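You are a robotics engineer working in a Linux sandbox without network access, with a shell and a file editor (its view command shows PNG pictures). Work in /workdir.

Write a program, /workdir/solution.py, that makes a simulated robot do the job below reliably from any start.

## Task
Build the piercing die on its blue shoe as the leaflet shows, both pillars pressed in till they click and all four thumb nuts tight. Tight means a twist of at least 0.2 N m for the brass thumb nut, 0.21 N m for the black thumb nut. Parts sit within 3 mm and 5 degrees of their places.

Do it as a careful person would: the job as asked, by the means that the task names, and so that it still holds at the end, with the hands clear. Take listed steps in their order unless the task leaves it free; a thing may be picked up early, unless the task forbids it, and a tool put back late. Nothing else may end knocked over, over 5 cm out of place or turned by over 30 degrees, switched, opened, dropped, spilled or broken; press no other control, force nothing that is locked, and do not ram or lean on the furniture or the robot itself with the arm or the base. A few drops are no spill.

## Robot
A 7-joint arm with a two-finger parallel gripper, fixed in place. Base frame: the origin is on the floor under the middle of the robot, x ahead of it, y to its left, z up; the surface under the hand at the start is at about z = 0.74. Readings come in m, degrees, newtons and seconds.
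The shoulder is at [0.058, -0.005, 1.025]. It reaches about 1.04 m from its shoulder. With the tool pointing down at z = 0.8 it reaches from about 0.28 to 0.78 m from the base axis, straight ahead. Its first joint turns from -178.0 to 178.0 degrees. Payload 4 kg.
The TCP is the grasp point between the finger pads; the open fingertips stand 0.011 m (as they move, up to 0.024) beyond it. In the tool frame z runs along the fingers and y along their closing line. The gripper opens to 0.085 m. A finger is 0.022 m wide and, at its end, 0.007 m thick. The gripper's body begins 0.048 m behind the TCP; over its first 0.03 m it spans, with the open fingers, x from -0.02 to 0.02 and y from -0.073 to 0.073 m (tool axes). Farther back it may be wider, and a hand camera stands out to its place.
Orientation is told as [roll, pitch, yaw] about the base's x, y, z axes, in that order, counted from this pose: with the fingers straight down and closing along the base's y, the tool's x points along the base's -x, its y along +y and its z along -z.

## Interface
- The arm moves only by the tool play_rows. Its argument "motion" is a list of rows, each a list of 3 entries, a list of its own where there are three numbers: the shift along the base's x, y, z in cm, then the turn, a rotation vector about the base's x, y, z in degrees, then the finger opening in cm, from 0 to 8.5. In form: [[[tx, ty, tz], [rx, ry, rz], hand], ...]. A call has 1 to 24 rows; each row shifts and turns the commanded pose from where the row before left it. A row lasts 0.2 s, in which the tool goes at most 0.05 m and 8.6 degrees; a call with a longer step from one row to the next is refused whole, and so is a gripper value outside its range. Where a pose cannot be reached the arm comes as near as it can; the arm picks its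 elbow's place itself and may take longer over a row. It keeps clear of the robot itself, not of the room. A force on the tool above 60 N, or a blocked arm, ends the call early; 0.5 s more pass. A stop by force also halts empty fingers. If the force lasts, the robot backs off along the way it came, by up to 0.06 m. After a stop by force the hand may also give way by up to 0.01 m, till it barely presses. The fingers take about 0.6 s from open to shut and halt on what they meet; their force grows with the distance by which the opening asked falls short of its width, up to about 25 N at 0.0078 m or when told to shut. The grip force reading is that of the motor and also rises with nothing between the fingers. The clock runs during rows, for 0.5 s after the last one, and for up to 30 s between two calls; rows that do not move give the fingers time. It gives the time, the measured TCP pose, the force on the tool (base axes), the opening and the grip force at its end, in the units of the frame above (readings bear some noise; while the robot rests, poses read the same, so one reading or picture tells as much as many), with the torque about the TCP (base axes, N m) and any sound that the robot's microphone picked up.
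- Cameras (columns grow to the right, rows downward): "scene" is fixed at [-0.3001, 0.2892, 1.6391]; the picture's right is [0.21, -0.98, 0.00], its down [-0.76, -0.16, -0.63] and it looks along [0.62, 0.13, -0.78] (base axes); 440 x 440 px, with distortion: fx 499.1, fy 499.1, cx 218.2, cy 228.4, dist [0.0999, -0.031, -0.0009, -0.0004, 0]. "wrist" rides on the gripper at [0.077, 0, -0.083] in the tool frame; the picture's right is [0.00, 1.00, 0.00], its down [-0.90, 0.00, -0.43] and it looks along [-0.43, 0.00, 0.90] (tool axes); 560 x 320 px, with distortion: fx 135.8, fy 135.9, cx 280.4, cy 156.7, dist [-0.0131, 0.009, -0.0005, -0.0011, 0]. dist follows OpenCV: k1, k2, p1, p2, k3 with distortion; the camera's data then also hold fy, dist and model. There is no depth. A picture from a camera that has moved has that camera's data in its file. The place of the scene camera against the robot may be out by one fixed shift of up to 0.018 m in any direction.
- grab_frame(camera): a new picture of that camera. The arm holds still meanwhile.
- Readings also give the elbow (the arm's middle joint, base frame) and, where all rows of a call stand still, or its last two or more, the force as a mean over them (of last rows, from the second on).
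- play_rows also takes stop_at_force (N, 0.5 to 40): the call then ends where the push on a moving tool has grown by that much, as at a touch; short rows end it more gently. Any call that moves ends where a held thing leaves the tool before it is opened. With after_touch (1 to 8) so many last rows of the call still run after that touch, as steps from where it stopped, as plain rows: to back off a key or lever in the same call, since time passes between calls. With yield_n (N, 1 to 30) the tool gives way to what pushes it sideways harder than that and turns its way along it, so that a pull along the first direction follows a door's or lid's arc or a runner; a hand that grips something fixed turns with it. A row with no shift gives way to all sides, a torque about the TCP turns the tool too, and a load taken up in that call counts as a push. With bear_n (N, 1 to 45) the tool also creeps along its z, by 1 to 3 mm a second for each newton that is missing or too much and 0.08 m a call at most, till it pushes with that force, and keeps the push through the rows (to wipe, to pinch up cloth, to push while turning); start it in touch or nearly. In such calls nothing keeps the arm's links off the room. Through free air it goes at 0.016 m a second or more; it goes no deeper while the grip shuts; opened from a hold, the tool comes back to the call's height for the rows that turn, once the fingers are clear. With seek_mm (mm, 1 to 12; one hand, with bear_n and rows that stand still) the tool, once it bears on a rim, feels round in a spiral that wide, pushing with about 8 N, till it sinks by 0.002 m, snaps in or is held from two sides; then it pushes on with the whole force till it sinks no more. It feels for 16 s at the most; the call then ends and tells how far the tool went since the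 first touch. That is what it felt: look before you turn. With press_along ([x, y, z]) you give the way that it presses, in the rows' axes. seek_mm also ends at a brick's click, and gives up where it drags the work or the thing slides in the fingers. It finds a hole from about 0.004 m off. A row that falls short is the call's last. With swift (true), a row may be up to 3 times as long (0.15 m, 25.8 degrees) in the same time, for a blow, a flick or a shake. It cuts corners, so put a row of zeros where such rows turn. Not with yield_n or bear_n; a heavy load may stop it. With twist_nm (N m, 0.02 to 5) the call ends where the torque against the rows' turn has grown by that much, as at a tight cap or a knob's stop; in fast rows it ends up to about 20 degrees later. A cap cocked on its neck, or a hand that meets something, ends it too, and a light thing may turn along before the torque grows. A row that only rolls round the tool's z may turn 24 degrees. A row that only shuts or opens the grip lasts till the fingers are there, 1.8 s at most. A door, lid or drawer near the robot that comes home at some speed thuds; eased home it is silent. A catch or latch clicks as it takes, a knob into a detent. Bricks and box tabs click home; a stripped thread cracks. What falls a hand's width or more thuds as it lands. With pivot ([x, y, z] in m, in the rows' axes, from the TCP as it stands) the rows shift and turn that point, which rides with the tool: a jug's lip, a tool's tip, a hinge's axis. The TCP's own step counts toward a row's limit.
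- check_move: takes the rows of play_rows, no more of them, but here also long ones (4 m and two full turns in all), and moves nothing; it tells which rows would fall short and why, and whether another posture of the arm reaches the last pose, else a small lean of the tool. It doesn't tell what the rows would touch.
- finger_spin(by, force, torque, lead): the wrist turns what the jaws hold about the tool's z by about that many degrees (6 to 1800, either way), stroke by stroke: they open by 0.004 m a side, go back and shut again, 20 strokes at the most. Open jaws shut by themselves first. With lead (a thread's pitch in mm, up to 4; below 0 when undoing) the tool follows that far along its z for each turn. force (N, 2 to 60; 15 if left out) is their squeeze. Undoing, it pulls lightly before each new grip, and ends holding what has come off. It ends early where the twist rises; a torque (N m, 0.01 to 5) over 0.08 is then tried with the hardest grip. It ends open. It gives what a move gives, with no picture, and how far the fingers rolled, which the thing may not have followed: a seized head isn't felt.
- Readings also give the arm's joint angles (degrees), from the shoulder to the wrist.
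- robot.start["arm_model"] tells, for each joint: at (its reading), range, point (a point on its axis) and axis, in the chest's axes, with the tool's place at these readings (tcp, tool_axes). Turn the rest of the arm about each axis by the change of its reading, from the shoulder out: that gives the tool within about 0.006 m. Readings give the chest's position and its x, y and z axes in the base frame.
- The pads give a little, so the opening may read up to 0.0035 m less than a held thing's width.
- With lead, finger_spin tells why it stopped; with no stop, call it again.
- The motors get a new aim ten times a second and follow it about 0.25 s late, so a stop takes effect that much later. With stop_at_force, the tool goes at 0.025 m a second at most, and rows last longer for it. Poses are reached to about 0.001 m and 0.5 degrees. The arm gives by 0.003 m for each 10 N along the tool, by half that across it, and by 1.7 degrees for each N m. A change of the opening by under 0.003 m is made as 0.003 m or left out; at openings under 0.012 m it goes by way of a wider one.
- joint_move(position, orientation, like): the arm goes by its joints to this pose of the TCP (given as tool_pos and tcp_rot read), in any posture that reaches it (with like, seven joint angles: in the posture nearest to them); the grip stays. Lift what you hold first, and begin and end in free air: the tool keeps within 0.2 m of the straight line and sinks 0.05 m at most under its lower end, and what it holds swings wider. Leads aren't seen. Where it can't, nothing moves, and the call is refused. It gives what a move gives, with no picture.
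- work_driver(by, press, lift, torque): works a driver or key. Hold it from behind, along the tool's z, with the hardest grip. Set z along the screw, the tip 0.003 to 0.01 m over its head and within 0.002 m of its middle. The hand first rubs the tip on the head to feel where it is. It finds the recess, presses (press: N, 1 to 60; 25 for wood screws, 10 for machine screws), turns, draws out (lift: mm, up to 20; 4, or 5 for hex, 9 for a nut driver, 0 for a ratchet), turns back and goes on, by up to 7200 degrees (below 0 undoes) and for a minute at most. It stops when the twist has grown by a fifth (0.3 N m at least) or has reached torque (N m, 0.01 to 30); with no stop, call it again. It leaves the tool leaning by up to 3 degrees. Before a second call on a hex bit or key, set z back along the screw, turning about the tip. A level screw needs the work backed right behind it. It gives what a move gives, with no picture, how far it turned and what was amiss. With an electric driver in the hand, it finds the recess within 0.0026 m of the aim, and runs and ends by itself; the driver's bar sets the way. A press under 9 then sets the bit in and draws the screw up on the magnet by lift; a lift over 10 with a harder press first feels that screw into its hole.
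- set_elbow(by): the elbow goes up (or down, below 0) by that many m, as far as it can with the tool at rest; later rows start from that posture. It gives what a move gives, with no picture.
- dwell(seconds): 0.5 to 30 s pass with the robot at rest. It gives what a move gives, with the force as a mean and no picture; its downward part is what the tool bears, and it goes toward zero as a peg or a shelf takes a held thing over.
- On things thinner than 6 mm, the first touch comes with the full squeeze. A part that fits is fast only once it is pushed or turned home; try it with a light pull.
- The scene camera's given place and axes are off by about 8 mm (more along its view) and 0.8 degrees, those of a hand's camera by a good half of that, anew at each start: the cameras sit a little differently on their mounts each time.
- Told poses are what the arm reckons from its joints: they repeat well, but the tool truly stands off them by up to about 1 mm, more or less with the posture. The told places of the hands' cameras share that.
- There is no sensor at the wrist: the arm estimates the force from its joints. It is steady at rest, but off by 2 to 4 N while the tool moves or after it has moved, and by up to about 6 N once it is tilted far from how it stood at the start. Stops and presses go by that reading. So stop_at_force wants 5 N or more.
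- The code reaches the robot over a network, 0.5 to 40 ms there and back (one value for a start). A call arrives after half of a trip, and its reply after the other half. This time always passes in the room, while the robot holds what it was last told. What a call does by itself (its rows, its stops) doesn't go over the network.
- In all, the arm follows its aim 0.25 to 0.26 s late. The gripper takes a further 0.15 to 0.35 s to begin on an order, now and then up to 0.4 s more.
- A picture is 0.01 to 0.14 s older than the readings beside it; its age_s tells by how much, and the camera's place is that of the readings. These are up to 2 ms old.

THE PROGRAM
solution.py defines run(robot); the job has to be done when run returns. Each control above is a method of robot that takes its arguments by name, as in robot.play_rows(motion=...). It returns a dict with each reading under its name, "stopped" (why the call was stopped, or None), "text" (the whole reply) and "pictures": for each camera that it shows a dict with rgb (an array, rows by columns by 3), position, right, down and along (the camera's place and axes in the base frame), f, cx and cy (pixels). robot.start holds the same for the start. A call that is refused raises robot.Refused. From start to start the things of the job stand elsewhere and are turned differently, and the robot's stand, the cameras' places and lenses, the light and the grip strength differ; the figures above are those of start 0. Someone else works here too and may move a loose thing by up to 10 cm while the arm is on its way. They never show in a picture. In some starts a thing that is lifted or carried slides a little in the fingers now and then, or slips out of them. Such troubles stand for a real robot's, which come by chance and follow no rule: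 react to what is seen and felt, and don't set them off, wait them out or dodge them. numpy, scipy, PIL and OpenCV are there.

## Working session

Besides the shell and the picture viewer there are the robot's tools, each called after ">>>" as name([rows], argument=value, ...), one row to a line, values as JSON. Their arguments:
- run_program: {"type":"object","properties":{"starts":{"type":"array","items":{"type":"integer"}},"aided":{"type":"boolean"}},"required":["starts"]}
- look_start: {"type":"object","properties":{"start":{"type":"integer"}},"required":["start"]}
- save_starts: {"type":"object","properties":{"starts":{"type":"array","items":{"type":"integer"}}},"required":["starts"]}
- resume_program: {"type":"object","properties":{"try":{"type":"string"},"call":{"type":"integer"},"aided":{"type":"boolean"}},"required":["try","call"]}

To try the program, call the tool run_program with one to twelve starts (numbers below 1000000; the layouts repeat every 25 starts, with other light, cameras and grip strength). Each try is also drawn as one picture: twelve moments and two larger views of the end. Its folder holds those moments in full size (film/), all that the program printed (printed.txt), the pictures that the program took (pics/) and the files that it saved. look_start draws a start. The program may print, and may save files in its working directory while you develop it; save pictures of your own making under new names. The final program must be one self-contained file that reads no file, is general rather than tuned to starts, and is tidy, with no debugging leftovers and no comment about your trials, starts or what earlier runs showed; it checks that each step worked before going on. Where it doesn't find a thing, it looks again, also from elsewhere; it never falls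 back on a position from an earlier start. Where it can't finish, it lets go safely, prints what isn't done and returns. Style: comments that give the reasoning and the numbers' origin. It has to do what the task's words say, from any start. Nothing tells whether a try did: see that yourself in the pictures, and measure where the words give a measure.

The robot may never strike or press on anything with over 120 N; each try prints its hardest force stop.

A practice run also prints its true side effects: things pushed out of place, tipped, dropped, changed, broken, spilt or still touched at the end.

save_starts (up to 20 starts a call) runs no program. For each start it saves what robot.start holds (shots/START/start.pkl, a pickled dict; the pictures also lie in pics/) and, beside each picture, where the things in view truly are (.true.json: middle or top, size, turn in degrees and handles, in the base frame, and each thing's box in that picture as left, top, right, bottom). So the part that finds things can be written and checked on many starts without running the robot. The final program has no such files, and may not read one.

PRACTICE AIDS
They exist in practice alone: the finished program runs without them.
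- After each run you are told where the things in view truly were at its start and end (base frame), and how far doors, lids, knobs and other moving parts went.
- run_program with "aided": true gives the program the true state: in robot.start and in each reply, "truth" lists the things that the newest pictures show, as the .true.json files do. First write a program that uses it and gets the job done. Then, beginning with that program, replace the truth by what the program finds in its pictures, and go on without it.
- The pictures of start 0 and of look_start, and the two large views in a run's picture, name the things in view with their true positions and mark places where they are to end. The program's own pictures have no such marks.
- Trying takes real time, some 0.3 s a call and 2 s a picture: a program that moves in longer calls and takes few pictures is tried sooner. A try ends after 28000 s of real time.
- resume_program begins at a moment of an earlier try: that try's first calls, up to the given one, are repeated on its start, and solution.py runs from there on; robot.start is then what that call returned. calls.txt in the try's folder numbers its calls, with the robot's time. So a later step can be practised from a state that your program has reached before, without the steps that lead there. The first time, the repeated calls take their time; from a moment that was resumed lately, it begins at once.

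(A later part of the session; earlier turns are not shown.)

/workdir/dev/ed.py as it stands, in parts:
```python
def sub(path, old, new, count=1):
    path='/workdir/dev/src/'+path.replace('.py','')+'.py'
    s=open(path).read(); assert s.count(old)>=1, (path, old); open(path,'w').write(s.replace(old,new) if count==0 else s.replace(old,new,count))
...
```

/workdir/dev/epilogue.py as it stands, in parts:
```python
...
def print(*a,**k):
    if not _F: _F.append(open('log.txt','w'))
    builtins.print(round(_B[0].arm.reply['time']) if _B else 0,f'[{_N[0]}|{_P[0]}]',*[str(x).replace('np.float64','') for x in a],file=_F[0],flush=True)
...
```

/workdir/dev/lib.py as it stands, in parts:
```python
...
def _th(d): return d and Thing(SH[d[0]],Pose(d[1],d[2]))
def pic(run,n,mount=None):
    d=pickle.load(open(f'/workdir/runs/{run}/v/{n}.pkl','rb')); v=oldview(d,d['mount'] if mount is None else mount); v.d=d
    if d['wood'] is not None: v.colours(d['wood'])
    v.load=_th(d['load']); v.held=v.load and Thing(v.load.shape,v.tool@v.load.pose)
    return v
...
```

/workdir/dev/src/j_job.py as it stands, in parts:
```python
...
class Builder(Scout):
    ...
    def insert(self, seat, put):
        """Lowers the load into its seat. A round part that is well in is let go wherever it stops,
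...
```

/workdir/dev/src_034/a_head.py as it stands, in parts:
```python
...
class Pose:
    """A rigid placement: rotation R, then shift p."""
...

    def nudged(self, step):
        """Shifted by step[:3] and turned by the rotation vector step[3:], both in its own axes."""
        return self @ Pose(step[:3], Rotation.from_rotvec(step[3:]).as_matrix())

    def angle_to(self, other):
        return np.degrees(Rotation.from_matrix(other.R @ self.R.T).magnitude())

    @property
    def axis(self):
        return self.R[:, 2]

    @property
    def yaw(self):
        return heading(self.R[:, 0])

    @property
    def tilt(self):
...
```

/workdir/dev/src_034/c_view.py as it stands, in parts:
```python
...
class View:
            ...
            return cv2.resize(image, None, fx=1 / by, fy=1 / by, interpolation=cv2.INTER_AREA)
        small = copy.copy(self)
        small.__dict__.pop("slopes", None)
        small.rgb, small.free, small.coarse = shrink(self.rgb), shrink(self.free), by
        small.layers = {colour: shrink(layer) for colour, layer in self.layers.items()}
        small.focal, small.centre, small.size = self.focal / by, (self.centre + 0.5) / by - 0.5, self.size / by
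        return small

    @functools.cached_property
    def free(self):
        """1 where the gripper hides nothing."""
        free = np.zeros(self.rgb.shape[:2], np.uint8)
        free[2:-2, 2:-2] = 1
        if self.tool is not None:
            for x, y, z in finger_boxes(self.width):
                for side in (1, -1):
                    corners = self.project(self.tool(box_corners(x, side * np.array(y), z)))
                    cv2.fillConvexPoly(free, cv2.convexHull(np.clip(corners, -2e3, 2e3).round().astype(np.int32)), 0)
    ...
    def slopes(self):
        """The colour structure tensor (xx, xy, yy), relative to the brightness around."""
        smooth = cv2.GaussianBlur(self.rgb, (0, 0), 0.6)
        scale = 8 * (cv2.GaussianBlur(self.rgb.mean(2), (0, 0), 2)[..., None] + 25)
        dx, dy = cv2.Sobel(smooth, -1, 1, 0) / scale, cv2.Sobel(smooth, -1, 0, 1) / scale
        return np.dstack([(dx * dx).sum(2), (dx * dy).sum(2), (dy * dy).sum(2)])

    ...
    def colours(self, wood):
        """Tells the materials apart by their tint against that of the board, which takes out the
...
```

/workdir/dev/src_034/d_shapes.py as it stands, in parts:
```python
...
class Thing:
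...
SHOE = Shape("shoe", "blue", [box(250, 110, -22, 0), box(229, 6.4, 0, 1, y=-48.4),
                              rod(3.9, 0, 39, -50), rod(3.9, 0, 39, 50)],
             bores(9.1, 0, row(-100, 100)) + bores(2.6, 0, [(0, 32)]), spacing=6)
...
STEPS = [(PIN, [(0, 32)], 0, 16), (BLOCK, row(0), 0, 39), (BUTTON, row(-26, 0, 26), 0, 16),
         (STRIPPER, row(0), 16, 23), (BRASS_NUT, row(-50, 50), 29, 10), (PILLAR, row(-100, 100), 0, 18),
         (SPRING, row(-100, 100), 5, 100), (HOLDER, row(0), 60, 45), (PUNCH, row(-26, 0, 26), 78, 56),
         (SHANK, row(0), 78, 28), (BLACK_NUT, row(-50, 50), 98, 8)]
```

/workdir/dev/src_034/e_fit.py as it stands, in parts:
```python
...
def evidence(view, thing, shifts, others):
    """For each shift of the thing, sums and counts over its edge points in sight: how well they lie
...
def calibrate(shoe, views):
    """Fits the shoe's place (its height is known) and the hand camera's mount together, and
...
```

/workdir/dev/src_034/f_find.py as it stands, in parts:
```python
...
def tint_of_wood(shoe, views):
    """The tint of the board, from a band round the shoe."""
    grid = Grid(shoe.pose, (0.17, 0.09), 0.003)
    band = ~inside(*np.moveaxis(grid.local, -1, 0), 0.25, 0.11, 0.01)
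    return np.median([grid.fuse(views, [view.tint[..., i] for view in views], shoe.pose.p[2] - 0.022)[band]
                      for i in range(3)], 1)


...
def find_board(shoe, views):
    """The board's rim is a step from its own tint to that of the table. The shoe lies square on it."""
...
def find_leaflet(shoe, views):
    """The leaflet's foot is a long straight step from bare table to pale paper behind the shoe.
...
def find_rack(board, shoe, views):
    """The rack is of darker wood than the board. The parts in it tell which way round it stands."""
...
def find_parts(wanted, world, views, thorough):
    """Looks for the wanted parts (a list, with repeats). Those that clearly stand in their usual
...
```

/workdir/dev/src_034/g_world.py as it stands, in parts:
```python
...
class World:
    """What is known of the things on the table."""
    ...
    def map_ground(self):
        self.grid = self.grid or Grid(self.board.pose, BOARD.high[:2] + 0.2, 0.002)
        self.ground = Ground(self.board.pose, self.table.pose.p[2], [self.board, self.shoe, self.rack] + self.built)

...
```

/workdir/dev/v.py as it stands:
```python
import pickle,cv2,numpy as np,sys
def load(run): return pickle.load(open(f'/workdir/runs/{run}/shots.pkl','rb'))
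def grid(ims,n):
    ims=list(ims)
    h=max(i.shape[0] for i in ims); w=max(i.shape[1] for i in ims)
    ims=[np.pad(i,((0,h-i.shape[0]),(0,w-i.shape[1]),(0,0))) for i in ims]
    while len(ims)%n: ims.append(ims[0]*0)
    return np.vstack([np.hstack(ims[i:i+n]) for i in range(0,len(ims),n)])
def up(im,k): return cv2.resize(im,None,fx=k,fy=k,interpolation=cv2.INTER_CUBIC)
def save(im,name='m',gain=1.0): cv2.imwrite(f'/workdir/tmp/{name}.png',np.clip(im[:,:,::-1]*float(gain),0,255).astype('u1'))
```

```bash
cd /workdir; grep -H -E "TROUBLE|aside|rake|SLID|go again" runs/035_start*/log.txt | sed 's/runs.035_//; s/.log.txt//' | cut -c1-150; cat dev/epilogue.py | head -70
```

```text
start74:375 [208|45] slide 0.52 0.37 [-0.7 -0.   3.4] 4 SLID
start74:878 [465|68] TROUBLE the arm was held up (stopped in row 16: the held thing left the tool; the commanded pose is now the measured one)
start75:184 [88|26] slide 0.59 0.37 [-0.1 -0.   4.4] 4 SLID
start75:904 [480|70] slide 0.58 0.3 [-1. -0.  8.] 0 SLID
start75:1146 [626|89] TROUBLE it slipped out of the fingers
start75:1389 [735|104] aside black thumb nut 0.2 1.2 lean 11 26 wrist 21 -39 tilt 14
start76:152 [77|23] slide 0.6 0.47 [-0.9  0.   3.4] 4 SLID
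start77:561 [293|50] aside brass thumb nut 0.5 0.0 lean 0 0 wrist 7 0 tilt 0
start77:1348 [718|99] aside black thumb nut 0.6 0.2 lean 10 10 wrist -1 0 tilt 0
start79:185 [91|28] TROUBLE it slipped out of the fingers
start79:339 [179|49] TROUBLE the arm was held up (stopped in row 11: the held thing left the tool; the commanded pose is now the measured one)
start79:494 [274|73] TROUBLE the arm was held up (stopped in row 9: the held thing left the tool; the commanded pose is now the measured one)
start79:1092 [574|109] TROUBLE the arm was held up (stopped in row 6: the held thing left the tool; the commanded pose is now the measured one)
start79:1207 [637|129] TROUBLE it slipped out of the fingers
start80:452 [286|35] TROUBLE it does not find its hole
start80:534 [324|49] aside die button 1.2 6.3 lean 12 10 wrist 31 -97 tilt 90
start80:590 [352|57] aside die button 1.0 1.4 lean 47 28 wrist -116 -23 tilt 12
start80:917 [513|77] aside brass thumb nut 0.6 1.2 lean 14 60 wrist 34 117 tilt 0
start81:344 [188|42] aside stripper plate 2.1 0.2 lean 10 10 wrist -19 -73 tilt 0
start83:340 [169|41] aside die button 0.0 6.1 lean 3 0 wrist 32 -89 tilt 90
start83:365 [178|43] TROUBLE the arm was held up (stopped in row 12: the held thing left the tool; the commanded pose is now the measured one)
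start83:471 [229|65] aside die button 1.1 1.1 lean 57 18 wrist 102 0 tilt 12
start83:520 [252|70] aside die button 0.9 2.0 lean 40 26 wrist -116 -23 tilt 24
start83:826 [400|87] aside brass thumb nut 0.7 1.8 lean 7 47 wrist 22 40 tilt 13
start85:1287 [704|88] aside black thumb nut 0.2 0.8 lean 12 50 wrist 36 -38 tilt 0
import builtins,pickle,time,traceback,os
DEBUG=True
_T0=time.time(); _B=[]; _F=[]
def print(*a,**k):
    if not _F: _F.append(open('log.txt','w'))
    builtins.print(round(_B[0].arm.reply['time']) if _B else 0,f'[{_N[0]}|{_P[0]}]',*[str(x).replace('np.float64','') for x in a],file=_F[0],flush=True)
_N=[0];_P=[0]
class Counting:
    def __init__(s,r): s.r=r; s.start=r.start; s.Refused=r.Refused
    def __getattr__(s,k):
        f=getattr(s.r,k)
        def g(**kw):
            _N[0]+=1; out=f(**kw)
            if out.get('heard') or (out.get('stopped') and ('left the tool' in out['stopped'] or not any(x in kw for x in('stop_at_force','twist_nm','seek_mm')))): print('   <',k,out.get('heard'),out.get('stopped'))
            return out
        return g
def _dump(t): return t and (t.shape.name,t.pose.p,t.pose.R)
def _wd(w): return w and dict(fixed=[_dump(t) for t in(w.shoe,w.board,w.rack,w.leaflet)],built=[_dump(t) for t in w.built],loose=[_dump(t) for t in w.loose])
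def _look(self):
    picture=self.robot.grab_frame(camera='wrist')['pictures']['wrist']
    d=dict(picture); d['read']={k:v for k,v in self.arm.reply.items() if k not in('pictures','truth')}; d['mount']=self.mount; d['wood']=self.wood; d['load']=_dump(self.load)
    d['world']=_wd(self.world)
    os.makedirs('v',exist_ok=True); pickle.dump(d,open(f'v/{_P[0]}.pkl','wb')); _P[0]+=1
    view=View(picture,self.arm.pose,self.arm.width,self.mount)
    return view if self.wood is None else view.colours(self.wood)
Scout.look=_look
class _Done(Exception): pass
_install=Builder.install
_K=[0]
def _inst(self,seat):
    _K[0]+=1
    if _K[0]<=len(self.world.built): return
    if len(self.world.built)>=STOP_AFTER: raise _Done
    os.makedirs('w',exist_ok=True); pickle.dump(dict(world=_wd(self.world),mount=self.mount,wood=self.wood,call=_N[0]),open(f'w/{len(self.world.built)}.pkl','wb'))
    print('==',len(self.world.built),seat.part.name,(seat.local.p*1000).round()[0]); _install(self,seat)
Builder.install=_inst
_init=Builder.__init__
def _i(self,robot): _init(self,robot); _B.append(self)
Builder.__init__=_i
if RESUME:
    def _learn(self):
        d=pickle.load(open(RESUME,'rb')); W=d['world']; _N[0]=d.get('call',0)
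        SH={s.name:s for s in [SHOE,BOARD,RACK,LEAFLET]+[x[0] for x in STEPS]}
        th=lambda d: Thing(SH[d[0]],Pose(d[1],d[2]))
        f=[th(x) for x in W['fixed']]; w=self.world=World(f[0]); w.board,w.rack,w.leaflet=f[1:]
        w.built=[th(x) for x in W['built']]; w.loose=[th(x) for x in W['loose']]; w.map_ground()
        self.mount,self.wood=d['mount'],d['wood']; self.arm.opening=min(self.arm.width,FULL_OPEN)
    Builder.learn_the_workplace=_learn
_run=run
def run(robot):
    try: _run(Counting(robot))
    except _Done: print('stop')
    except Exception: print(traceback.format_exc()); builtins.print(traceback.format_exc()[-600:])
    print('END'); builtins.print(len(_B[0].world.built) if _B[0].world else None,'built')
_play=Arm.play
def _pl(self,poses,**o):
    j0=np.round(self.joints); ok=_play(self,poses,**o)
    if not ok and self.stopped==OUT_OF_REACH:
        f=lambda p:(p.p.round(3).tolist(),round(tool_yaw(p)),round(angle_between(p.axis,-UP)),round(wrist_angle(p)),round(strain(p),1))
        print('   SHORT',len(poses),'from',j0,'to',np.round(self.joints),'want',f(poses[-1]),'got',f(self.pose),self.reply['text'].split('out of reach')[1].split('\n')[0])
        pickle.dump([(p.p,p.R) for p in poses],open(f'short{_N[0]}.pkl','wb'))
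    return ok
Arm.play=_pl
if DROP:
    _rng=np.random.default_rng([int(os.getcwd().split('start')[-1]),SEED]); _ARMED=[False]
    _inst0=Builder.install
    def _inst2(self,seat):
        _ARMED[0]=_rng.random()<DROP.get(seat.part.name,DROP.get('*',0))
        try: _inst0(self,seat)
        except Trouble as t:
```

```bash
cd /workdir; ls runs/035_start84/v; cat dev/src/f_find.py
```

```text
0.pkl
1.pkl
10.pkl
11.pkl
12.pkl
2.pkl
3.pkl
4.pkl
5.pkl
6.pkl
7.pkl
8.pkl
9.pkl
# ---------------------------------------------------------------------------------------------
# Finding things
# ---------------------------------------------------------------------------------------------

TABLE_TOP = 0.74  # about; the touch on the shoe tells it exactly
SHOE_RISE = 0.034  # of the shoe's top over the table: a 12 mm board and the 22 mm shoe


def spot_shoe(view, grid, count=1):
    """The best places for a blue slab of the shoe's size on something that is not blue, with
    scores up to 1.3. Which way round it lies is left open."""
    def paint(x, y):
        slab, near, far = (inside(x, y, 0.25, 0.11, margin) for margin in (0, 0.008, 0.03))
        return (mean_over(inside(x, y, 0.24, 0.08)) + 0.3 * mean_over(slab)
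                - 0.3 * mean_over(near & ~slab) - 1.5 * mean_over(far & ~near))
    blue, seen = grid.warp(view, ramp(blueness(view.rgb), -0.04, 0.04), TABLE_TOP + SHOE_RISE)
    return best_matches(grid, TABLE_TOP + SHOE_RISE, blue * seen, paint, 0.18, np.arange(0, 180, 4), count)


def fit_shoe(view, rough):
    """The shoe in a view from above, or None. The yellow stripe tells its front from its back."""
    tries = [Thing(SHOE, rough @ level((0, 0, 0), yaw + flip)) for yaw in np.arange(-6, 7, 1.5) for flip in (0, 180)]
    shoe, _ = search(tries, [view], lattice(0.024, 0.002, (-0.006, 0, 0.006)))
    shoe.pose, share = refine(shoe, [view], slack_of((5, 5, 5), (0, 0, 3)))
    front, back = (np.median(blueness(view.sample(view.project(shoe.pose(box_corners(
        np.linspace(-0.1, 0.1, 21), [y], [0])))))) for y in (-0.0483, 0.0483))
    return shoe if share > 0.6 and front < -0.1 and back > 0 else None


def tint_of_wood(shoe, views):
    """The tint of the board, from a band round the shoe."""
    grid = Grid(shoe.pose, (0.17, 0.09), 0.003)
    band = ~inside(*np.moveaxis(grid.local, -1, 0), 0.25, 0.11, 0.01)
    return np.median([grid.fuse(views, [view.tint[..., i] for view in views], shoe.pose.p[2] - 0.022)[band]
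                      for i in range(3)], 1)


class Ground:
    """A map of the heights that things can rest on."""

    def __init__(self, frame, table_top, things):
        self.grid = Grid(frame, (0.7, 0.5), MM)
        self.heights = np.full(self.grid.local.shape[:2], table_top, np.float32)
        solids = [(thing.pose.p[2] + solid[6], thing, solid) for thing in things for solid in thing.shape.solids]
        for top, thing, solid in sorted(solids, key=lambda entry: entry[0]):
            cells = self.cells(thing.pose(rim_of(solid, 0))).astype(np.int32)
            cv2.fillConvexPoly(self.heights, cv2.convexHull(cells), float(top))

    def cells(self, points):
        local = (points - self.grid.frame.p) @ self.grid.frame.R[:, :2]
        return np.clip(np.round((local + self.grid.half) / MM), 0, np.array(self.heights.shape[::-1]) - 1).astype(int)

    def under(self, points):
        cells = self.cells(points)
        return self.heights[cells[..., 1], cells[..., 0]]

    def bears(self, thing):
        """Whether an upright thing is well supported: a round one has no step near it, and a plate
        has the ground close under the middle half of its length."""
        shape = thing.shape
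        foot = rim_of(shape.solids[0], 0) * (1.25 if shape.round else 0.5)
        return np.abs(self.under(thing.pose(foot)) - thing.pose.p[2]).max() < 2 * MM

    def rest(self, thing, shifts):
        """The shifts with the rise or fall that puts the thing on the ground, on top of their own."""
        points = thing.pose(thing.shape.corners) + shifts[:, None] * [1, 1, 0]
        return shifts + (self.under(points) - points[..., 2]).max(1)[:, None] * UP


def best_views(views, point, count):
    """The nearest views that show the point."""
    showing = [view for view in views if view.sees(view.project(point))]
    return sorted(showing, key=lambda view: np.linalg.norm(view.camera.p - point))[:count]


def find_board(shoe, views):
    """The board's rim is a step from its own tint to that of the table. The shoe lies square on it."""
    def paint(x, y):
        inner, board, outer = (inside(x, y, *BOARD.size[:2], margin) for margin in (-0.02, 0, 0.015))
        return mean_over(board & ~inner) - mean_over(outer & ~board)
    z, grid = shoe.pose.p[2] - 0.022, Grid(shoe.pose, (0.55, 0.33), 0.003)
    wood = grid.fuse(views, [view.layers["board"] * (1 - view.layers["red"]) for view in views], z)
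    rough, _ = best_matches(grid, z, wood, paint, 0.42, [0])[0]
    board, _ = search([Thing(BOARD, rough)], views, lattice(0.012, 0.002), [shoe])
    return Thing(BOARD, refine(board, views, slack_of((3, 3, 0), (0, 0, 1)), [shoe])[0])


def find_leaflet(shoe, views):
    """The leaflet's foot is a long straight step from bare table to pale paper behind the shoe.
    If none shows, the hand keeps off all of the space behind the shoe."""
    def paint(x, y):
        return mean_over(inside(x, y - 0.007, 0.43, 0.014)) - mean_over(inside(x, y + 0.007, 0.43, 0.014))
    z, grid = shoe.pose.p[2] - SHOE_RISE, Grid(shoe.pose @ level((0, 0.21, 0)), (0.36, 0.11), 0.003)
    paper = grid.fuse(views, [view.layers["grey"] + view.layers["blue"] for view in views], z)
    foot, score = best_matches(grid, z, paper, paint, 0.23, np.arange(-20, 21))[0]
    if score < 0.4:
        foot = (shoe.pose @ level((0, 0.15, 0))).at_height(z)
    return Thing(LEAFLET, foot @ Pose(R=turn([1, 0, 0], -30)))


def alike_in_colour(a, b):
    return a.colour == b.colour or {a.colour, b.colour} <= {"grey", "black", "steel"}


def disc(radius, grid):
    return cv2.getStructuringElement(cv2.MORPH_ELLIPSE, (2 * int(radius / grid.cell) + 1,) * 2)


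def searched(world, views, margin):
    """A map of where parts are looked for: on the board, and within the margin where the table is bare.
    Cloths make patches that are wider than any part, or that go on out of sight."""
    grid, (x, y) = world.grid, np.moveaxis(world.grid.local, -1, 0)
    bare = [1 - sum(view.layers[colour] for colour in ("grey", "blue", "red", "brass"))
            * view.clear_of([world.leaflet, Thing(FLOOR, world.board.pose)]) for view in views]
    foreign = np.uint8(grid.fuse(views, bare, world.board.pose.p[2]) < 0.6)
    cloths = cv2.dilate(cv2.morphologyEx(foreign, cv2.MORPH_OPEN, disc(0.035, grid)), disc(0.02, grid))
    on_table = y > BOARD.low[1] - 0.012
    return (inside(x, y, *BOARD.size[:2], 0.025) | inside(x, y, *BOARD.size[:2], margin) & (cloths == 0)) & on_table


def patches(shape, views, known=()):
    """The shape's colour in each view. Known things of that colour and the leaflet are blanked out.
    So are, for grey, the others' steel studs, and their edges, where paint and wood blur into grey."""
    alike = [thing for thing in known if alike_in_colour(thing.shape, shape) or thing.shape is LEAFLET]
    return [view.layers[shape.colour] * view.clear_of(alike, known if alike_in_colour(shape, PIN) else ()) for view in views]


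def spot(shape, layer, grid, z, count, lying=False):
    """Places where a patch of the shape's size stands out from its surroundings on the map."""
    _, _, hx, hy, radius, _, _ = shape.solids[0]
    length, width = (shape.size[2], 2 * radius) if lying else (2 * (hx + radius), 2 * (hy + radius))
    circular = shape.round and not lying

    def paint(x, y):
        body, near, far = (np.hypot(x, y) < radius + margin if circular else inside(x, y, length, width, margin)
                           for margin in (0, 0.003, 0.011))
        return mean_over(body) - 0.7 * mean_over(far & ~near)
    matches = best_matches(grid, z, layer, paint, np.hypot(length, width) / 2 + 0.015,
                           [0] if circular else np.arange(0, 180, 4), count)
    return [pose for pose, score in matches if score > 0.2]


def find_rack(board, shoe, views):
    """The rack is of darker wood than the board. The parts in it tell which way round it stands."""
    grid, z = Grid(board.pose, (0.42, 0.2), 0.002), board.pose.p[2] + RACK.size[2]
    slab = Shape("slab", "rack", RACK.solids, spacing=6)
    for rough in spot(slab, grid.fuse(views, patches(slab, views), z), grid, z, 3):
        near = best_views(views, rough.p, 3)
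        found, score = search([Thing(slab, rough @ level((0, 0, 0), yaw)) for yaw in np.arange(-4.5, 5, 1.5)],
                              near, lattice(0.014, 0.002), [shoe])
        if score > 0.25:
            pose, _ = refine(found, near, slack_of((3, 3, 0), (0, 0, 2)), [shoe])
            return max((Thing(RACK, pose @ level((0, 0, 0), yaw)) for yaw in (0, 180)),
                       key=lambda rack: sum(score for _, score in in_the_rack(rack, views)))
    raise Trouble("the rack is not to be seen")


def placed(part, centre, R):
    """The part turned by R, with the middle of its body at centre."""
    return Thing(part, Pose(centre - R @ part.centre, R))


def leanings(tilts, step):
    """Rotations that lean the z axis by each of the tilts, in directions about step degrees apart."""
    return [turn(bearing(way), tilt) for tilt in tilts
            for way in np.linspace(0, 360, max(1, round(360 * np.sin(np.radians(tilt)) / step)), endpoint=False)]


def stances(part, rough, tipped):
    """The ways a part may lie at a rough place: flat on its foot or, if tipped, any other way too."""
    if not part.round:
        # A plate can hang over the board's 12 mm edge by an end or by a side.
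        leans = [(0, 0), (0, -9), (0, -5), (0, 5), (0, 9), (-18, 0), (18, 0)] if tipped else [(0, 0)]
        turns = [rough.R @ turn(UP, yaw) @ turn([0, 1, 0], pitch) @ turn([1, 0, 0], roll)
                 for yaw in np.arange(-4.5, 5, 1.5) for roll, pitch in leans]
    elif not tipped:
        turns = [np.eye(3)]
    elif not part.long:
        turns = leanings(np.arange(0, 91 if part.reversible else 181, 15), 18)
    else:
        # A long part lies along the patch, flat or with one end on a step. The turns move its ends by 3 mm.
        step = np.degrees(0.003 / part.radius)
        turns = [np.eye(3)] + [rough.R @ turn(UP, yaw + flip) @ turn([0, 1, 0], tilt) for yaw in np.arange(-3, 4) * step
                               for flip in (0, 180) for tilt in range(50, 91 if part.reversible else 131, 10)]
    return [placed(part, rough.p, R) for R in turns]


def overlap(a, b):
    """Whether two things would have to share more than the 2 mm by which a fit can be out."""
    if np.linalg.norm(a.middle - b.middle) > a.shape.radius + b.shape.radius:
        return False
    small, large = sorted((a, b), key=lambda thing: thing.shape.radius)
    return large.distance(np.vstack([small.pose(small.shape.skin), small.middle])).min() < -2 * MM


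def top_shows(thing, views):
    """The share of a rod's top face that shows its colour. The flanks of steel only mirror the wood."""
    part = thing.shape
    face = thing.pose(rim_of(part.solids[0] * [1, 1, 1, 1, 0.7 if part is BUTTON else 0.5, 1, 1], part.top))
    shares = [view.sample(view.project(face), view.layers[part.colour if part.stands else "grey"]).mean() for view in views]
    return np.mean(shares) if shares else 0.0


def on_its_shaft(thing):
    return not thing.shape.stands and thing.pose.tilt < 3


def in_the_rack(rack, views):
    """The parts that may stand in the rack's holes, with scores."""
    things = [Thing(part, rack.pose @ level(np.array(place) * MM)) for part, place in RACK_PLACES]
    return [(thing, top_shows(thing, best_views(views, thing.middle, 2))) for thing in things]


def on_the_ground(part, count, tipped, world, views, area, doubtful):
    """Things in the area that may be this part, with scores. One that has been dropped can also
    have come to lie on the rack or the shoe, about 26 mm up, or on the topmost plate."""
    known = [*world.standing(), *doubtful, Thing(STRIPE, world.shoe.pose)]
    # Plates and nuts can overhang the table's edge; the faint steel shafts would drown in the floor.
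    known += [Thing(FLOOR, world.board.pose)] * (part.colour == "steel")
    grid, floor, images = world.grid, world.board.pose.p[2], patches(part, views, known)
    levels = [(floor + (0.2 * part.width if tipped else 0.8 * part.top), area, count + 3)]
    tops = [thing.pose.p[2] + thing.shape.top for thing in world.built if not thing.shape.round]
    for top in [floor + 0.026] + tops[-1:] if tipped else ():
        raised = np.uint8(np.abs(world.ground.under(grid.points(floor)) - top) < 0.01)
        levels.append((top + 0.2 * part.width, cv2.dilate(raised, disc(0.03, grid)), 2))
    for z, within, most in levels:
        for rough in spot(part, grid.fuse(views, images, z) * within, grid, z, most, tipped and part.long):
            near = best_views(views, rough.p, 2 if tipped else 3)
            shifts = lattice(0.016 if part.long else 0.008 if part.round else 0.012, MM if part.round and not tipped else 2 * MM)
            yield search(stances(part, rough, tipped), near, shifts, world.near(rough.p), world.ground)


def standing_pillars(world, views):
    """Pillars that may have landed on their foot, with scores. Their flanks only mirror the wood,
    so the whole board is gone through, tile by tile, by the edges."""
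    for tile in world.board.pose(box_corners(np.arange(-0.375, 0.4, 0.05), np.arange(-0.15, 0.2, 0.05), [0])):
        thing, score = search([Thing(PILLAR, level(tile))], best_views(views, tile + UP * PILLAR.size[2] / 2, 2),
                              lattice(0.036, 2 * MM), (), world.ground)
        if not any(overlap(thing, other) for other in world.loose + world.built):
            yield thing, score


def least_score(part):
    """What a close look at a part that is there gives at least. The steel shafts get nothing for colour."""
    return 0.4 if part.stands else 0.3


def among(thing, others):
    """Whether the thing is most likely one of the others over again."""
    return any(other.distance(thing.middle) < 2 * MM for other in others)


def find_parts(wanted, world, views, thorough):
    """Looks for the wanted parts (a list, with repeats). Those that clearly stand in their usual
    way join the world's loose things; other likely ones are returned, the likeliest first. Plates
    go first, so that their holes are not taken for nuts."""
    wanted, doubtful, area = list(wanted), [], searched(world, views, 0.2 if thorough else 0.07)

    def sift(found, margin, accepted):
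        for thing, score in sorted(found, key=lambda entry: -entry[1]):
            if DEBUG > 1: print(margin, thing.shape.name, round(score, 2), (world.shoe.pose.inv()(thing.middle) * 1000).round(), round(thing.pose.tilt))
            if score < least_score(thing.shape) + margin or thing.shape not in wanted:
                continue
            if accepted is doubtful and not among(thing, world.loose + world.built + doubtful):
                doubtful.append(thing)
            elif accepted is world.loose and not any(overlap(thing, other) for other in world.loose + world.built + doubtful):
                world.loose.append(thing)
                wanted.remove(thing.shape)

    def all_of(kind, tipped):
        return [found for part in dict.fromkeys(wanted) if part.round == kind and (tipped or part.stands)
                for found in on_the_ground(part, wanted.count(part), tipped, world, views, area, doubtful)]

    sift(in_the_rack(world.rack, views), 0.1, world.loose)
    for kind in (False, True):
        sift([found for found in all_of(kind, False) if world.ground.bears(found[0])], 0.07 if kind else 0.02, world.loose)
        sift(all_of(kind, True), -0.15 if thorough else -0.08, doubtful)
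    sift(standing_pillars(world, views) if PILLAR in wanted else (), 0.0, doubtful)
    return doubtful


def any_way(part, rough):
    """More ways for a part to be at the rough thing's place: propped up on others, or on its side."""
    if not part.round:
        turns = [turn(UP, rough.pose.yaw + yaw) @ turn([0, 1, 0], pitch) @ turn([1, 0, 0], roll) for yaw in range(-16, 17, 8)
                 for pitch in range(-24, 25, 8) for roll in np.arange(-90, 91, 22.5)]
    elif part.long:
        step = np.degrees(0.006 / part.radius)
        turns = [rough.pose.R @ R @ turn([1, 0, 0], flip) for R in leanings(np.arange(0, 35, step), step) for flip in (0, 180)]
    else:
        turns = leanings(np.arange(0, 181, 22.5), 25)
    return [placed(part, rough.pose(rough.shape.centre), R) for R in turns]


def identify(parts, rough, world, views):
    """Which of the parts lies at about the rough thing's place, and how, from close views, with
    its score. If none fits well resting on the ground, a wider search is made in coarser pictures.
    A small tilt on level ground is an error of the fit, and is taken out."""
    def merit(entry):
        return entry[1] - 0.1 * any(overlap(entry[0], other) for other in solid)

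    def polished(found, *stages):
        for thing, _ in sorted(found, key=merit)[-5:]:
            for seen in stages:
                thing.pose, _ = refine(thing, seen, seen[0].coarse * slack_of(2, (8, 8, 0) if thing.shape.round else 4), around)
            yield search([thing], views, NO_SHIFT, around)

    around = world.near(rough.middle, but=rough)
    solid = [world.board] + [thing for thing in around if thing not in world.loose]
    place = level(rough.pose(rough.shape.centre), heading(rough.pose.axis) if rough.shape.round else rough.pose.yaw)
    fits = list(polished([search([rough], views, lattice(0.004, MM), around)], views))
    for part in parts:
        shifts = lattice(0.012 if part.size.max() > 0.03 else 0.006, 2 * MM)
        fits += polished([search([guess], views, shifts, around, world.ground) for guess in stances(part, place, True)], views)
    for part in parts if max(map(merit, fits)) < least_score(rough.shape) + 0.08 else ():
        small = [view.shrunk(2 if part.round else 4) for view in views]
        step = 2 * MM * small[0].coarse
        shifts = lattice(0.012 + 0.2 * part.radius, step, np.arange(-0.016 * (not part.stands), 0.041, step))
        fits += polished([search([guess], small, shifts, around, world.ground) for guess in any_way(part, rough)], small, views)
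    thing, score = max(fits, key=merit)
    if thing.shape.reversible and thing.pose.tilt > 90:
        thing.pose = frames_of(thing)[1]
    upright = placed(thing.shape, thing.pose(thing.shape.centre), swing(thing.pose.axis, UP) @ thing.pose.R)
    rise = world.ground.rest(upright, NO_SHIFT)[0]
    if thing.pose.tilt < (2 if thing.shape.long or not thing.shape.round else 10) and abs(rise[2]) < 2 * MM:
        upright.pose = upright.pose.shifted(rise)
        thing.pose, _ = refine(upright, views, slack_of((2, 2, 0), (0, 0, 0 if thing.shape.round else 2)), around)
    return thing, score


def seen_again(thing, world, view):
    """The thing's pose in a new view, or None if it is no longer at about its place."""
    part, around = thing.shape, world.near(thing.middle, but=thing)
    if on_its_shaft(thing):
        there = top_shows(thing, [view]) > 0.3
        return refine(thing, [view], slack_of((0.7, 0.7, 0), 0), around, radii=(2, 1.5))[0] if there else None
    spins = [0] if part.round else np.arange(-3, 4, 1.5)
    tries = [Thing(part, thing.pose @ level((0, 0, 0), yaw)) for yaw in spins]
    found, score = search(tries, [view], lattice(0.008, MM), around)
    if DEBUG: print('again', part.name, round(score, 2), ((found.middle - thing.middle) * 1000).round(1))
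    if score < 0.4:
        # A tipped thing may show little from here; the three views that it was found in then count.
        return thing.pose if thing.pose.tilt > 1 and score > least_score(part) - 0.1 else None
    return refine(found, [view], slack_of((2, 2, 0), (0, 0, 0 if part.round else 2)), around, (2, 1.5), level(found.middle))[0]
```

```bash
cd /workdir; cat dev/src/e_fit.py
```

```text
# ---------------------------------------------------------------------------------------------
# Fitting shapes to the edges in pictures
# ---------------------------------------------------------------------------------------------

NO_SHIFT = np.zeros((1, 3))


class Edges:
    """The edges of a thing in one view, each paired with the nearest step in colour."""

    def __init__(self, view, thing, radius, others=()):
        self.view = view
        eye = view.camera.p
        points, tangents, visible = thing.shape.outline(thing.pose.inv()(eye)[None])
        points, tangents = points[0, visible[0]], tangents[visible[0]]
        world = thing.pose(points)
        pixels = view.project(world)
        along = view.project(thing.pose(points + 0.1 * MM * tangents)) - pixels
        # An edge that points at the camera has no direction in the picture.
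        keep = view.sees(pixels) & (np.linalg.norm(along, axis=1) * view.pixel_size(thing.middle) > 0.03 * MM)
        for other in others:
            if other is not thing and keep.any():
                keep &= ~other.hides(eye, world + unit(eye - world) * MM)
        self.expected = int(keep.sum())
        points, pixels, normals = points[keep], pixels[keep], unit(along[keep])[:, ::-1] * [1, -1]
        offsets, found = self.steps(view, pixels, normals, radius)
        self.points, self.normals = points[found], normals[found]
        self.pixels = (pixels + offsets[:, None] * normals)[found]

    @staticmethod
    def steps(view, pixels, normals, radius):
        """How far along each normal the colour changes fastest, and whether that is a clear step."""
        if not len(pixels):
            return np.zeros(0), np.zeros(0, bool)
        s = np.arange(-radius - 1, radius + 1.01, 0.25)
        profile = view.sample(pixels[:, None] + s[:, None] * normals[:, None], how=cv2.INTER_CUBIC)
        slope = cv2.GaussianBlur(np.linalg.norm(profile[:, 4:] - profile[:, :-4], axis=2), (5, 1), 1.2)
        s = s[3:-3]
        before, here, after = slope[:, :-2], slope[:, 1:-1], slope[:, 2:]
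        peaks = np.where((here >= before) & (here > after), here * np.exp(-0.5 * (s / radius) ** 2), 0)
        best = np.arange(len(pixels)), peaks.argmax(1)
        a, b, c = before[best], here[best], after[best]
        offsets = s[best[1]] + 0.25 * np.clip((a - c) / (2 * (a - 2 * b + c) - 1e-9), -1, 1)
        # The grain of the wood changes a pixel by up to about 6 % from its neighbour.
        return offsets, (peaks[best] > 0) & (b > 3 + 0.08 * profile.mean((1, 2)))

    def misses(self, pose):
        """In pixels, across the edges."""
        return np.sum((self.view.project(pose(self.points)) - self.pixels) * self.normals, 1)


def evidence(view, thing, shifts, others):
    """For each shift of the thing, sums and counts over its edge points in sight: how well they lie
    on steps in colour that run their way, and how much of its colour is just inside and just
    outside of its outline."""
    eye, own = view.camera.p, thing.pose.inv()(view.camera.p)
    points, tangents, visible = thing.shape.outline(own[None])
    points, tangents = points[0, visible[0]][::view.coarse], tangents[visible[0]][::view.coarse]
    keep = np.ones(len(points), bool)
    for other in others:
        keep &= ~other.hides(eye, thing.pose(points + unit(own - points) * 2 * MM))
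    points, tangents = points[keep], tangents[keep]
    tx, ty = unit(view.project(thing.pose(points + 0.1 * MM * tangents)) - view.project(thing.pose(points))).T
    pixels = view.project(thing.pose(points) + shifts[:, None])
    xx, xy, yy = np.moveaxis(view.sample(pixels, view.slopes), -1, 0)
    across = np.sqrt(np.maximum((ty * ty - tx * tx) * (xx - yy) - 4 * tx * ty * xy, 0))
    seen = view.sees(pixels)
    sums = [(np.sum(seen * across / (across + 0.1), 1), seen.sum(1))]
    if thing.shape.colour not in view.layers:
        return np.array(sums + [np.zeros_like(sums[0])] * 2)
    aside = unit(np.cross(tangents, own - points)) * 1.5 * view.pixel_size(thing.middle)
    beside = np.stack([points + aside, points - aside])
    covered = thing.shape.blocks(own, own + 3 * (beside - own), 0.0)
    on_outline = covered[0] != covered[1]
    for side in (covered & on_outline, ~covered & on_outline):
        values = view.sample(view.project(thing.pose(beside[side]) + shifts[:, None]), view.layers[thing.shape.colour])
        weights = seen[:, np.nonzero(side)[1]]
        sums.append((np.sum(values * weights, 1), weights.sum(1)))
    return np.array(sums)


def search(things, views, shifts, others=(), ground=None):
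    """The best of the things (poses of one shape), each tried with all the shifts, and its score:
    about 0.6 for a thing that is there, under 0.3 for none. With a ground, the shifts' heights
    count from where the thing would rest on it."""
    best = (things[0], -1.0)
    for thing in things if views else ():
        moves = shifts if ground is None else ground.rest(thing, shifts)
        # What is hidden is worked out once, in the middle of the shifts.
        central = moves[np.linalg.norm(shifts, axis=1).argmin()]
        thing = Thing(thing.shape, thing.pose.shifted(central))
        sums, counts = np.sum([evidence(view, thing, moves - central, others) for view in views], 0).swapaxes(0, 1)
        edge, within, without = sums / (counts + 0.1 * counts.max(1, keepdims=True) + 3)
        scores = 0.7 * edge + 0.3 * (within - without) if counts[1].any() else edge
        if scores.max() > best[1]:
            best = (Thing(thing.shape, thing.pose.shifted(moves[scores.argmax()] - central)), scores.max())
    return best


def lattice(reach, step, heights=(0.0,)):
    """Level shifts within reach."""
    steps = np.arange(-round(reach / step), round(reach / step) + 1) * step
    shifts = box_corners(steps, steps, heights)
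    return shifts[np.hypot(shifts[:, 0], shifts[:, 1]) < reach + step / 2]


def solve(misses, slack, start, radius):
    """Robust least squares for a step whose parts are expected to be within slack (0: fixed)."""
    free = slack > 0

    def spread(x):
        step = np.zeros(len(slack))
        step[free] = x * slack[free]
        return step

    def residuals(x):
        scaled = misses(spread(x)) / (radius / 5)
        return np.r_[np.sign(scaled) * np.sqrt(np.log1p(scaled ** 2)), x]

    return spread(least_squares(residuals, start[free] / slack[free], max_nfev=12).x)


def slack_of(shift_mm, turn_degrees):
    return np.r_[np.broadcast_to(shift_mm, 3) * MM, np.radians(np.broadcast_to(turn_degrees, 3))]


def refine(thing, views, slack, others=(), radii=(3, 2, 1.5), axes=None):
    """Fits the thing's pose to the views; it may move by about slack in the given axes (its own by
    default). Returns the pose and the share of its edges that lie within 0.7 px of a step."""
    axes = axes or Pose(thing.middle, thing.pose.R)
    carried = axes.inv() @ thing.pose
    step, pose = np.zeros(6), thing.pose
    for radius in radii:
        edges = [Edges(view, Thing(thing.shape, pose), radius, [o for o in others if o is not thing])
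                 for view in views]
        step = solve(lambda x: np.concatenate([e.misses(axes.nudged(x) @ carried) for e in edges]),
                     slack, step, radius)
        pose = axes.nudged(step) @ carried
    close = sum(np.sum(np.abs(e.misses(pose)) < 0.7) for e in edges)
    return pose, close / max(sum(e.expected for e in edges), 8)


def calibrate(shoe, views):
    """Fits the shoe's place (its height is known) and the hand camera's mount together, and
    returns the mount. The mount turns with the hand and the shoe does not, so views from
    several sides tell the two apart."""
    def misses(x):
        shoe.pose = start.nudged(x[:6])
        for view in views:
            view.remount(x[6:])
        return np.concatenate([e.misses(shoe.pose) for e in edges])

    slack = np.r_[slack_of((20, 20, 0), (0, 0, 10)), slack_of(5, 1), 1, 1, 1]
    start, step = shoe.pose, np.r_[np.zeros(6), views[0].mount]
    # Until the mount is known, the shoe seems to be somewhere else in each view.
    seeming = [search([shoe], [view], lattice(0.024, 0.002, np.arange(-4, 5) * 0.003))[0] for view in views]
    edges = [Edges(view, Thing(SHOE, refine(guess, [view], slack_of(4, 1))[0]), 1.5)
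             for view, guess in zip(views, seeming)]
    for radius in (30, 8, 3, 1.5, 1.5):
        step = solve(misses, slack, step, radius)
        misses(step)
        if radius <= 3:
            edges = [Edges(view, shoe, 1.5) for view in views]
    return step[6:]
```

```bash
cd /workdir/dev; cat > t44.py <<'E'
"""replay the survey analysis of a run; peak memory and time"""
from lib import *
import resource
r=sys.argv[1]
def mem(s): print(s,resource.getrusage(0).ru_maxrss//1024,'MB',round(time.process_time(),1),'s',flush=True)
mem('import')
V=[pic(r,n,np.zeros(9)) for n in range(13)]; mem('pics')
W=V[12].d['world']; shoe=_th(W['fixed'][0]) if 0 else Thing(SHOE,Pose(W['fixed'][0][1],W['fixed'][0][2]))
close,views=V[1:5],V[5:13]
mount=calibrate(shoe,close+views); mem('calibrate'); print(mount.round(4))
wood=tint_of_wood(shoe,views)
for v in close+views: v.colours(wood)
w=World(shoe); w.leaflet,w.board=find_leaflet(shoe,close),find_board(shoe,views); mem('board')
w.rack=find_rack(w.board,shoe,views); mem('rack'); w.map_ground()
wanted=[p for p,pl,_,_ in STEPS for _ in pl]
d=find_parts(wanted,w,views,False); mem('parts'); print(len(w.loose),len(d))
E
python3 t44.py 035_start84; for s in 74 75 80 84 85; do ls -la --time-style=full-iso ../runs/035_start$s/v/0.pkl ../runs/035_start$s/v/12.pkl  ../runs/035_start$s/v/13.pkl 2>/dev/null| awk '{print $7,$9}'; done; ls -la --time-style=full-iso ../runs/035_start84/
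```

```text
import 93 MB 0.6 s
pics 198 MB 0.8 s
calibrate 424 MB 5.0 s
[ 0.0046  0.0066  0.0079  0.0077 -0.012  -0.0024 -1.2732 -1.0188 -1.6919]
board 424 MB 5.4 s
rack 424 MB 5.9 s
parts 424 MB 18.6 s
17 4
15:53:15.037121174 ../runs/035_start74/v/0.pkl
15:54:01.567330165 ../runs/035_start74/v/12.pkl
15:54:59.104235559 ../runs/035_start74/v/13.pkl
15:52:14.977365116 ../runs/035_start75/v/0.pkl
15:53:03.124294441 ../runs/035_start75/v/12.pkl
15:53:49.691699561 ../runs/035_start75/v/13.pkl
15:52:15.902862738 ../runs/035_start80/v/0.pkl
15:53:07.648294632 ../runs/035_start80/v/12.pkl
15:53:46.007687986 ../runs/035_start80/v/13.pkl
15:53:17.297487831 ../runs/035_start84/v/0.pkl
15:54:01.357169905 ../runs/035_start84/v/12.pkl
15:52:15.716866615 ../runs/035_start85/v/0.pkl
15:53:03.830609469 ../runs/035_start85/v/12.pkl
15:53:37.853496304 ../runs/035_start85/v/13.pkl
total 1304
drwxr-xr-x   5 agent agent    4096 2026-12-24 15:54:23.976297851 +0000 .
drwxr-xr-x 133 agent agent    4096 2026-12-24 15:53:09.496294710 +0000 ..
-rw-r--r--   1 agent agent     683 1970-01-01 00:00:00.000000000 +0000 calls.txt
drwxr-xr-x   2 agent agent    4096 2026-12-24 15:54:23.492297831 +0000 film
-rw-r--r--   1 agent agent 1182581 1970-01-01 00:00:00.000000000 +0000 film.png
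drwxr-xr-x   2 agent agent    4096 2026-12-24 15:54:01.332564107 +0000 pics
-rw-r--r--   1 agent agent       0 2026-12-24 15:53:08.380294663 +0000 printed.txt
-rw-r--r--   1 agent agent  123477 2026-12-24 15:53:08.016388522 +0000 solution.py
drwxr-xr-x   2 agent agent    4096 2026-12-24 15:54:01.352296897 +0000 v
```

```bash
cd /workdir/dev; sed -n 1,150p src/c_view.py; cat ed.py
```

```text
# ---------------------------------------------------------------------------------------------
# Pictures
# ---------------------------------------------------------------------------------------------


def box_corners(x, y, z):
    return np.array([[a, b, c] for a in x for b in y for c in z], float)


def finger_boxes(width):
    """Boxes (x, y and z range, tool frame) round one finger and its links, from the data sheet
    and the hand camera's own view of them."""
    inner, tip = width / 2, fingertip(width)
    return [((-0.011, 0.011), (inner, inner + 0.0075), (tip - 0.019, tip)),
            ((-0.008, 0.008), (inner + 0.0075, inner + 0.0105), (tip - 0.019, tip - 0.007)),
            ((-0.011, 0.011), (inner, inner + 0.014), (tip - 0.042, tip - 0.019)),
            ((-0.0195, 0.0195), (inner + 0.001, inner + 0.014), (-0.05, tip - 0.038)),
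            ((-0.0135, 0.0135), (inner + 0.014, inner + 0.031), (tip - 0.058, tip - 0.043)),
            ((-0.008, 0.008), (inner + 0.014, min(inner + 0.05, 0.073)), (-0.05, tip - 0.056)),
            ((-0.02, 0.02), (0.0, 0.063 + 0.12 * width), (-0.095, -0.05))]


class View:
    """One picture with its camera. `mount` corrects the told data of the hand camera: its place
    (3), its turn (3), its focal length and the middle of its picture (2)."""

    def __init__(self, picture, tool=None, width=FULL_OPEN, mount=np.zeros(9)):
        self.rgb = np.array(picture["rgb"][..., :3], np.float32)
        u, _, vt = np.linalg.svd(np.array([picture["right"], picture["down"], picture["along"]], float).T)
        self.told = Pose(picture["position"], u @ vt)
        self.lens = np.array([picture["f"], picture.get("fy", picture["f"]), picture["cx"], picture["cy"]], float)
        self.dist = np.array(picture.get("dist", np.zeros(5)), float)
        self.tool, self.width, self.layers, self.coarse = tool, width, {}, 1
        self.size = np.array(self.rgb.shape[1::-1])
        self.remount(mount)

    def remount(self, mount):
        self.mount, self.camera = mount, self.told.nudged(mount[:6])
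        self.focal, self.centre = self.lens[:2] + mount[6], self.lens[2:] + mount[7:]
        self.__dict__.pop("free", None)
        return self

    def shrunk(self, by):
        """The view with that many times larger pixels, in which a fit catches on from farther off."""
        def shrink(image):
            return cv2.resize(image, None, fx=1 / by, fy=1 / by, interpolation=cv2.INTER_AREA)
        small = copy.copy(self)
        small.__dict__.pop("slopes", None)
        small.rgb, small.free, small.coarse = shrink(self.rgb), shrink(self.free), by
        small.layers = {colour: shrink(layer) for colour, layer in self.layers.items()}
        small.focal, small.centre, small.size = self.focal / by, (self.centre + 0.5) / by - 0.5, self.size / by
        return small

    def free(self):
        """1 where the gripper hides nothing."""
        free = np.zeros(self.rgb.shape[:2], np.uint8)
        free[2:-2, 2:-2] = 1
        if self.tool is not None:
            for x, y, z in finger_boxes(self.width):
                for side in (1, -1):
                    corners = self.project(self.tool(box_corners(x, side * np.array(y), z)))
                    cv2.fillConvexPoly(free, cv2.convexHull(np.clip(corners, -2e3, 2e3).round().astype(np.int32)), 0)
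            free[int(self.centre[1] + 0.68 * self.focal[1]):] = 0
        return cv2.erode(free, np.ones((3, 3), np.uint8))

    def project(self, points):
        q = (np.asarray(points, float) - self.camera.p) @ self.camera.R
        x, y = np.moveaxis(q[..., :2] / np.maximum(q[..., 2:], 1e-3), -1, 0)
        k1, k2, p1, p2 = self.dist[:4]
        # The lens polynomial folds back far outside the picture, so it is held there.
        r2 = np.minimum(x * x + y * y, 1.2 * np.sum((self.size / 2 / self.focal) ** 2))
        gain = 1 + k1 * r2 + k2 * r2 * r2 + np.clip(2 * (p1 * y + p2 * x), -0.1, 0.1)
        return np.stack([x * gain + p2 * r2, y * gain + p1 * r2], -1) * self.focal + self.centre

    def rays(self, pixels):
        matrix = np.array([[self.focal[0], 0, self.centre[0]], [0, self.focal[1], self.centre[1]], [0, 0, 1]])
        xy = cv2.undistortPoints(np.asarray(pixels, float).reshape(-1, 1, 2), matrix, self.dist)[:, 0]
        return unit(np.c_[xy, np.ones(len(xy))] @ self.camera.R.T)

    def onto(self, pixels, z):
        """Where the pixels' rays meet the level plane at z."""
        rays = self.rays(pixels)
        return self.camera.p + rays * ((z - self.camera.p[2]) / np.minimum(rays[:, 2:], -1e-3))

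    def sample(self, pixels, image=None, how=cv2.INTER_LINEAR):
        """The image's values at the pixels (the picture's own by default)."""
        image = self.rgb if image is None else image
        grid = np.clip(pixels, -1e4, 1e4).astype(np.float32)
        count = grid.size // 2
        # remap wants a map of fewer than 32767 rows and columns.
        rows = np.resize(grid, (count // 1024 + 1, 1024, 2))
        values = cv2.remap(image, rows, None, how).reshape((-1,) + image.shape[2:])
        return values[:count].reshape(grid.shape[:-1] + image.shape[2:])

    def slopes(self):
        """The colour structure tensor (xx, xy, yy), relative to the brightness around."""
        smooth = cv2.GaussianBlur(self.rgb, (0, 0), 0.6)
        scale = 8 * (cv2.GaussianBlur(self.rgb.mean(2), (0, 0), 2)[..., None] + 25)
        dx, dy = cv2.Sobel(smooth, -1, 1, 0) / scale, cv2.Sobel(smooth, -1, 0, 1) / scale
        return np.dstack([(dx * dx).sum(2), (dx * dy).sum(2), (dy * dy).sum(2)])

    def tint(self):
        """log(red / green) and log(green / blue), which are the same in light and shade, and log(green)."""
        logs = np.log(cv2.GaussianBlur(self.rgb, (0, 0), 0.7) + 8)
        return np.dstack([logs[..., :2] - logs[..., 1:], logs[..., 1]])

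    def colours(self, wood):
        """Tells the materials apart by their tint against that of the board, which takes out the
        camera's colour cast. The two ratios differ from the board's by about: table -0.06 -0.11,
        rack 0.07 0.03, steel -0.18 -0.3, black -0.21 -0.39, blue -0.4 -0.57, brass 0 0.3, red 0.7 -0.2."""
        red, yellow, light = np.moveaxis(self.tint - wood, -1, 0)
        pale = -(red + yellow)
        blue = ramp(pale, 0.72, 0.85)
        grey = ramp(pale, 0.28, 0.4) * (1 - blue)
        # Round steel mostly mirrors the wood, and is only a little paler than the wood round it.
        around = cv2.medianBlur(np.clip(100 * (pale + 1), 0, 255).astype(np.uint8), 25) / 100 - 1
        self.layers = {"red": ramp(red, 0.25, 0.45), "brass": ramp(yellow - 0.5 * red, 0.08, 0.22), "blue": blue,
                       "grey": grey, "black": grey * (0.6 + 0.4 * ramp(-light, 0.15, 0.4)),
                       "steel": np.maximum(grey, ramp(pale - around, 0.07, 0.18) * (around < 0.25) * (1 - blue)),
                       "board": ramp(-pale, -0.12, -0.06), "rack": ramp(red, 0.02, 0.06) * ramp(-red, -0.3, -0.2)}
        return self

    def clear_of(self, things, outlined=()):
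        """1 where none of the things is in the picture, nor an edge or a rod of the outlined ones."""
        clear = np.ones(self.rgb.shape[:2], np.uint8)
        for thing in {*things, *outlined}:
            for solid in thing.shape.solids:
                points = thing.pose(np.vstack([rim_of(solid, z) for z in np.linspace(*solid[5:], 5)]))
                points = points[(points - self.camera.p) @ self.camera.axis > 0.01]
                if len(points) and (thing in things or solid[4]):
                    cv2.fillConvexPoly(clear, cv2.convexHull(self.project(points).round().astype(np.int32)), 0)
        for thing in outlined:
            points, tangents, visible = thing.shape.outline(thing.pose.inv()(self.camera.p)[None])
            dashes = thing.pose(points[0, :, None] + tangents[:, None] * [[-0.5], [0.5]] * thing.shape.spacing)
            dashes = dashes[visible[0] & np.all((dashes - self.camera.p) @ self.camera.axis > 0.02, 1)]
            cv2.polylines(clear, self.project(dashes).round().astype(np.int32), False, 0, 2)
        return cv2.erode(clear, np.ones((3, 3), np.uint8))

    def sees(self, pixels):
        return self.sample(pixels, self.free, cv2.INTER_NEAREST) > 0

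    def pixel_size(self, point):
        return np.linalg.norm(point - self.camera.p) / self.focal[0]


class Grid:
    """A level map: cell (row, column) lies at frame([column, row] * cell - half)."""
def sub(path, old, new, count=1):
    path='/workdir/dev/src/'+path.replace('.py','')+'.py'
    s=open(path).read(); assert s.count(old)>=1, (path, old); open(path,'w').write(s.replace(old,new) if count==0 else s.replace(old,new,count))
def between(path, a, b, new):
    path='/workdir/dev/src/'+path.replace('.py','')+'.py'
    s=open(path).read(); i=s.index(a); j=s.index(b,i) if b else len(s); open(path,'w').write(s[:i]+new+s[j:])
```

```bash
cd /workdir/dev; python3 - <<'E'
from ed import *
sub('e_fit','''        sums, counts = np.sum([evidence(view, thing, moves - central, others) for view in views], 0).swapaxes(0, 1)
''','''        batches = np.array_split(moves - central, len(moves) // 400 + 1)  # to keep the arrays small
        sums, counts = np.dstack([sum(evidence(view, thing, batch, others) for view in views)
                                  for batch in batches]).swapaxes(0, 1)
''')
sub('c_view','''    @functools.cached_property
    def tint(self):''','''    @property
    def tint(self):''')
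E
grep -n "\.tint" src/*.py; python3 t44.py 035_start84; python3 - <<'E'
import sys; sys.path.insert(0,'/workdir/dev')
from lib import *
v=pic('035_start84',8); print({k:l.dtype for k,l in v.layers.items()}, v.slopes.dtype)
E
```

```text
src/c_view.py:114:        red, yellow, light = np.moveaxis(self.tint - wood, -1, 0)
src/f_find.py:34:    return np.median([grid.fuse(views, [view.tint[..., i] for view in views], shoe.pose.p[2] - 0.022)[band]
import 93 MB 0.6 s
pics 182 MB 0.7 s
calibrate 225 MB 5.7 s
[ 0.0046  0.0066  0.0079  0.0077 -0.012  -0.0024 -1.2732 -1.0188 -1.6919]
board 249 MB 6.4 s
rack 264 MB 6.9 s
parts 359 MB 21.1 s
17 4
{'red': dtype('float32'), 'brass': dtype('float32'), 'blue': dtype('float32'), 'grey': dtype('float32'), 'black': dtype('float32'), 'steel': dtype('float32'), 'board': dtype('float32'), 'rack': dtype('float32')} float32
```

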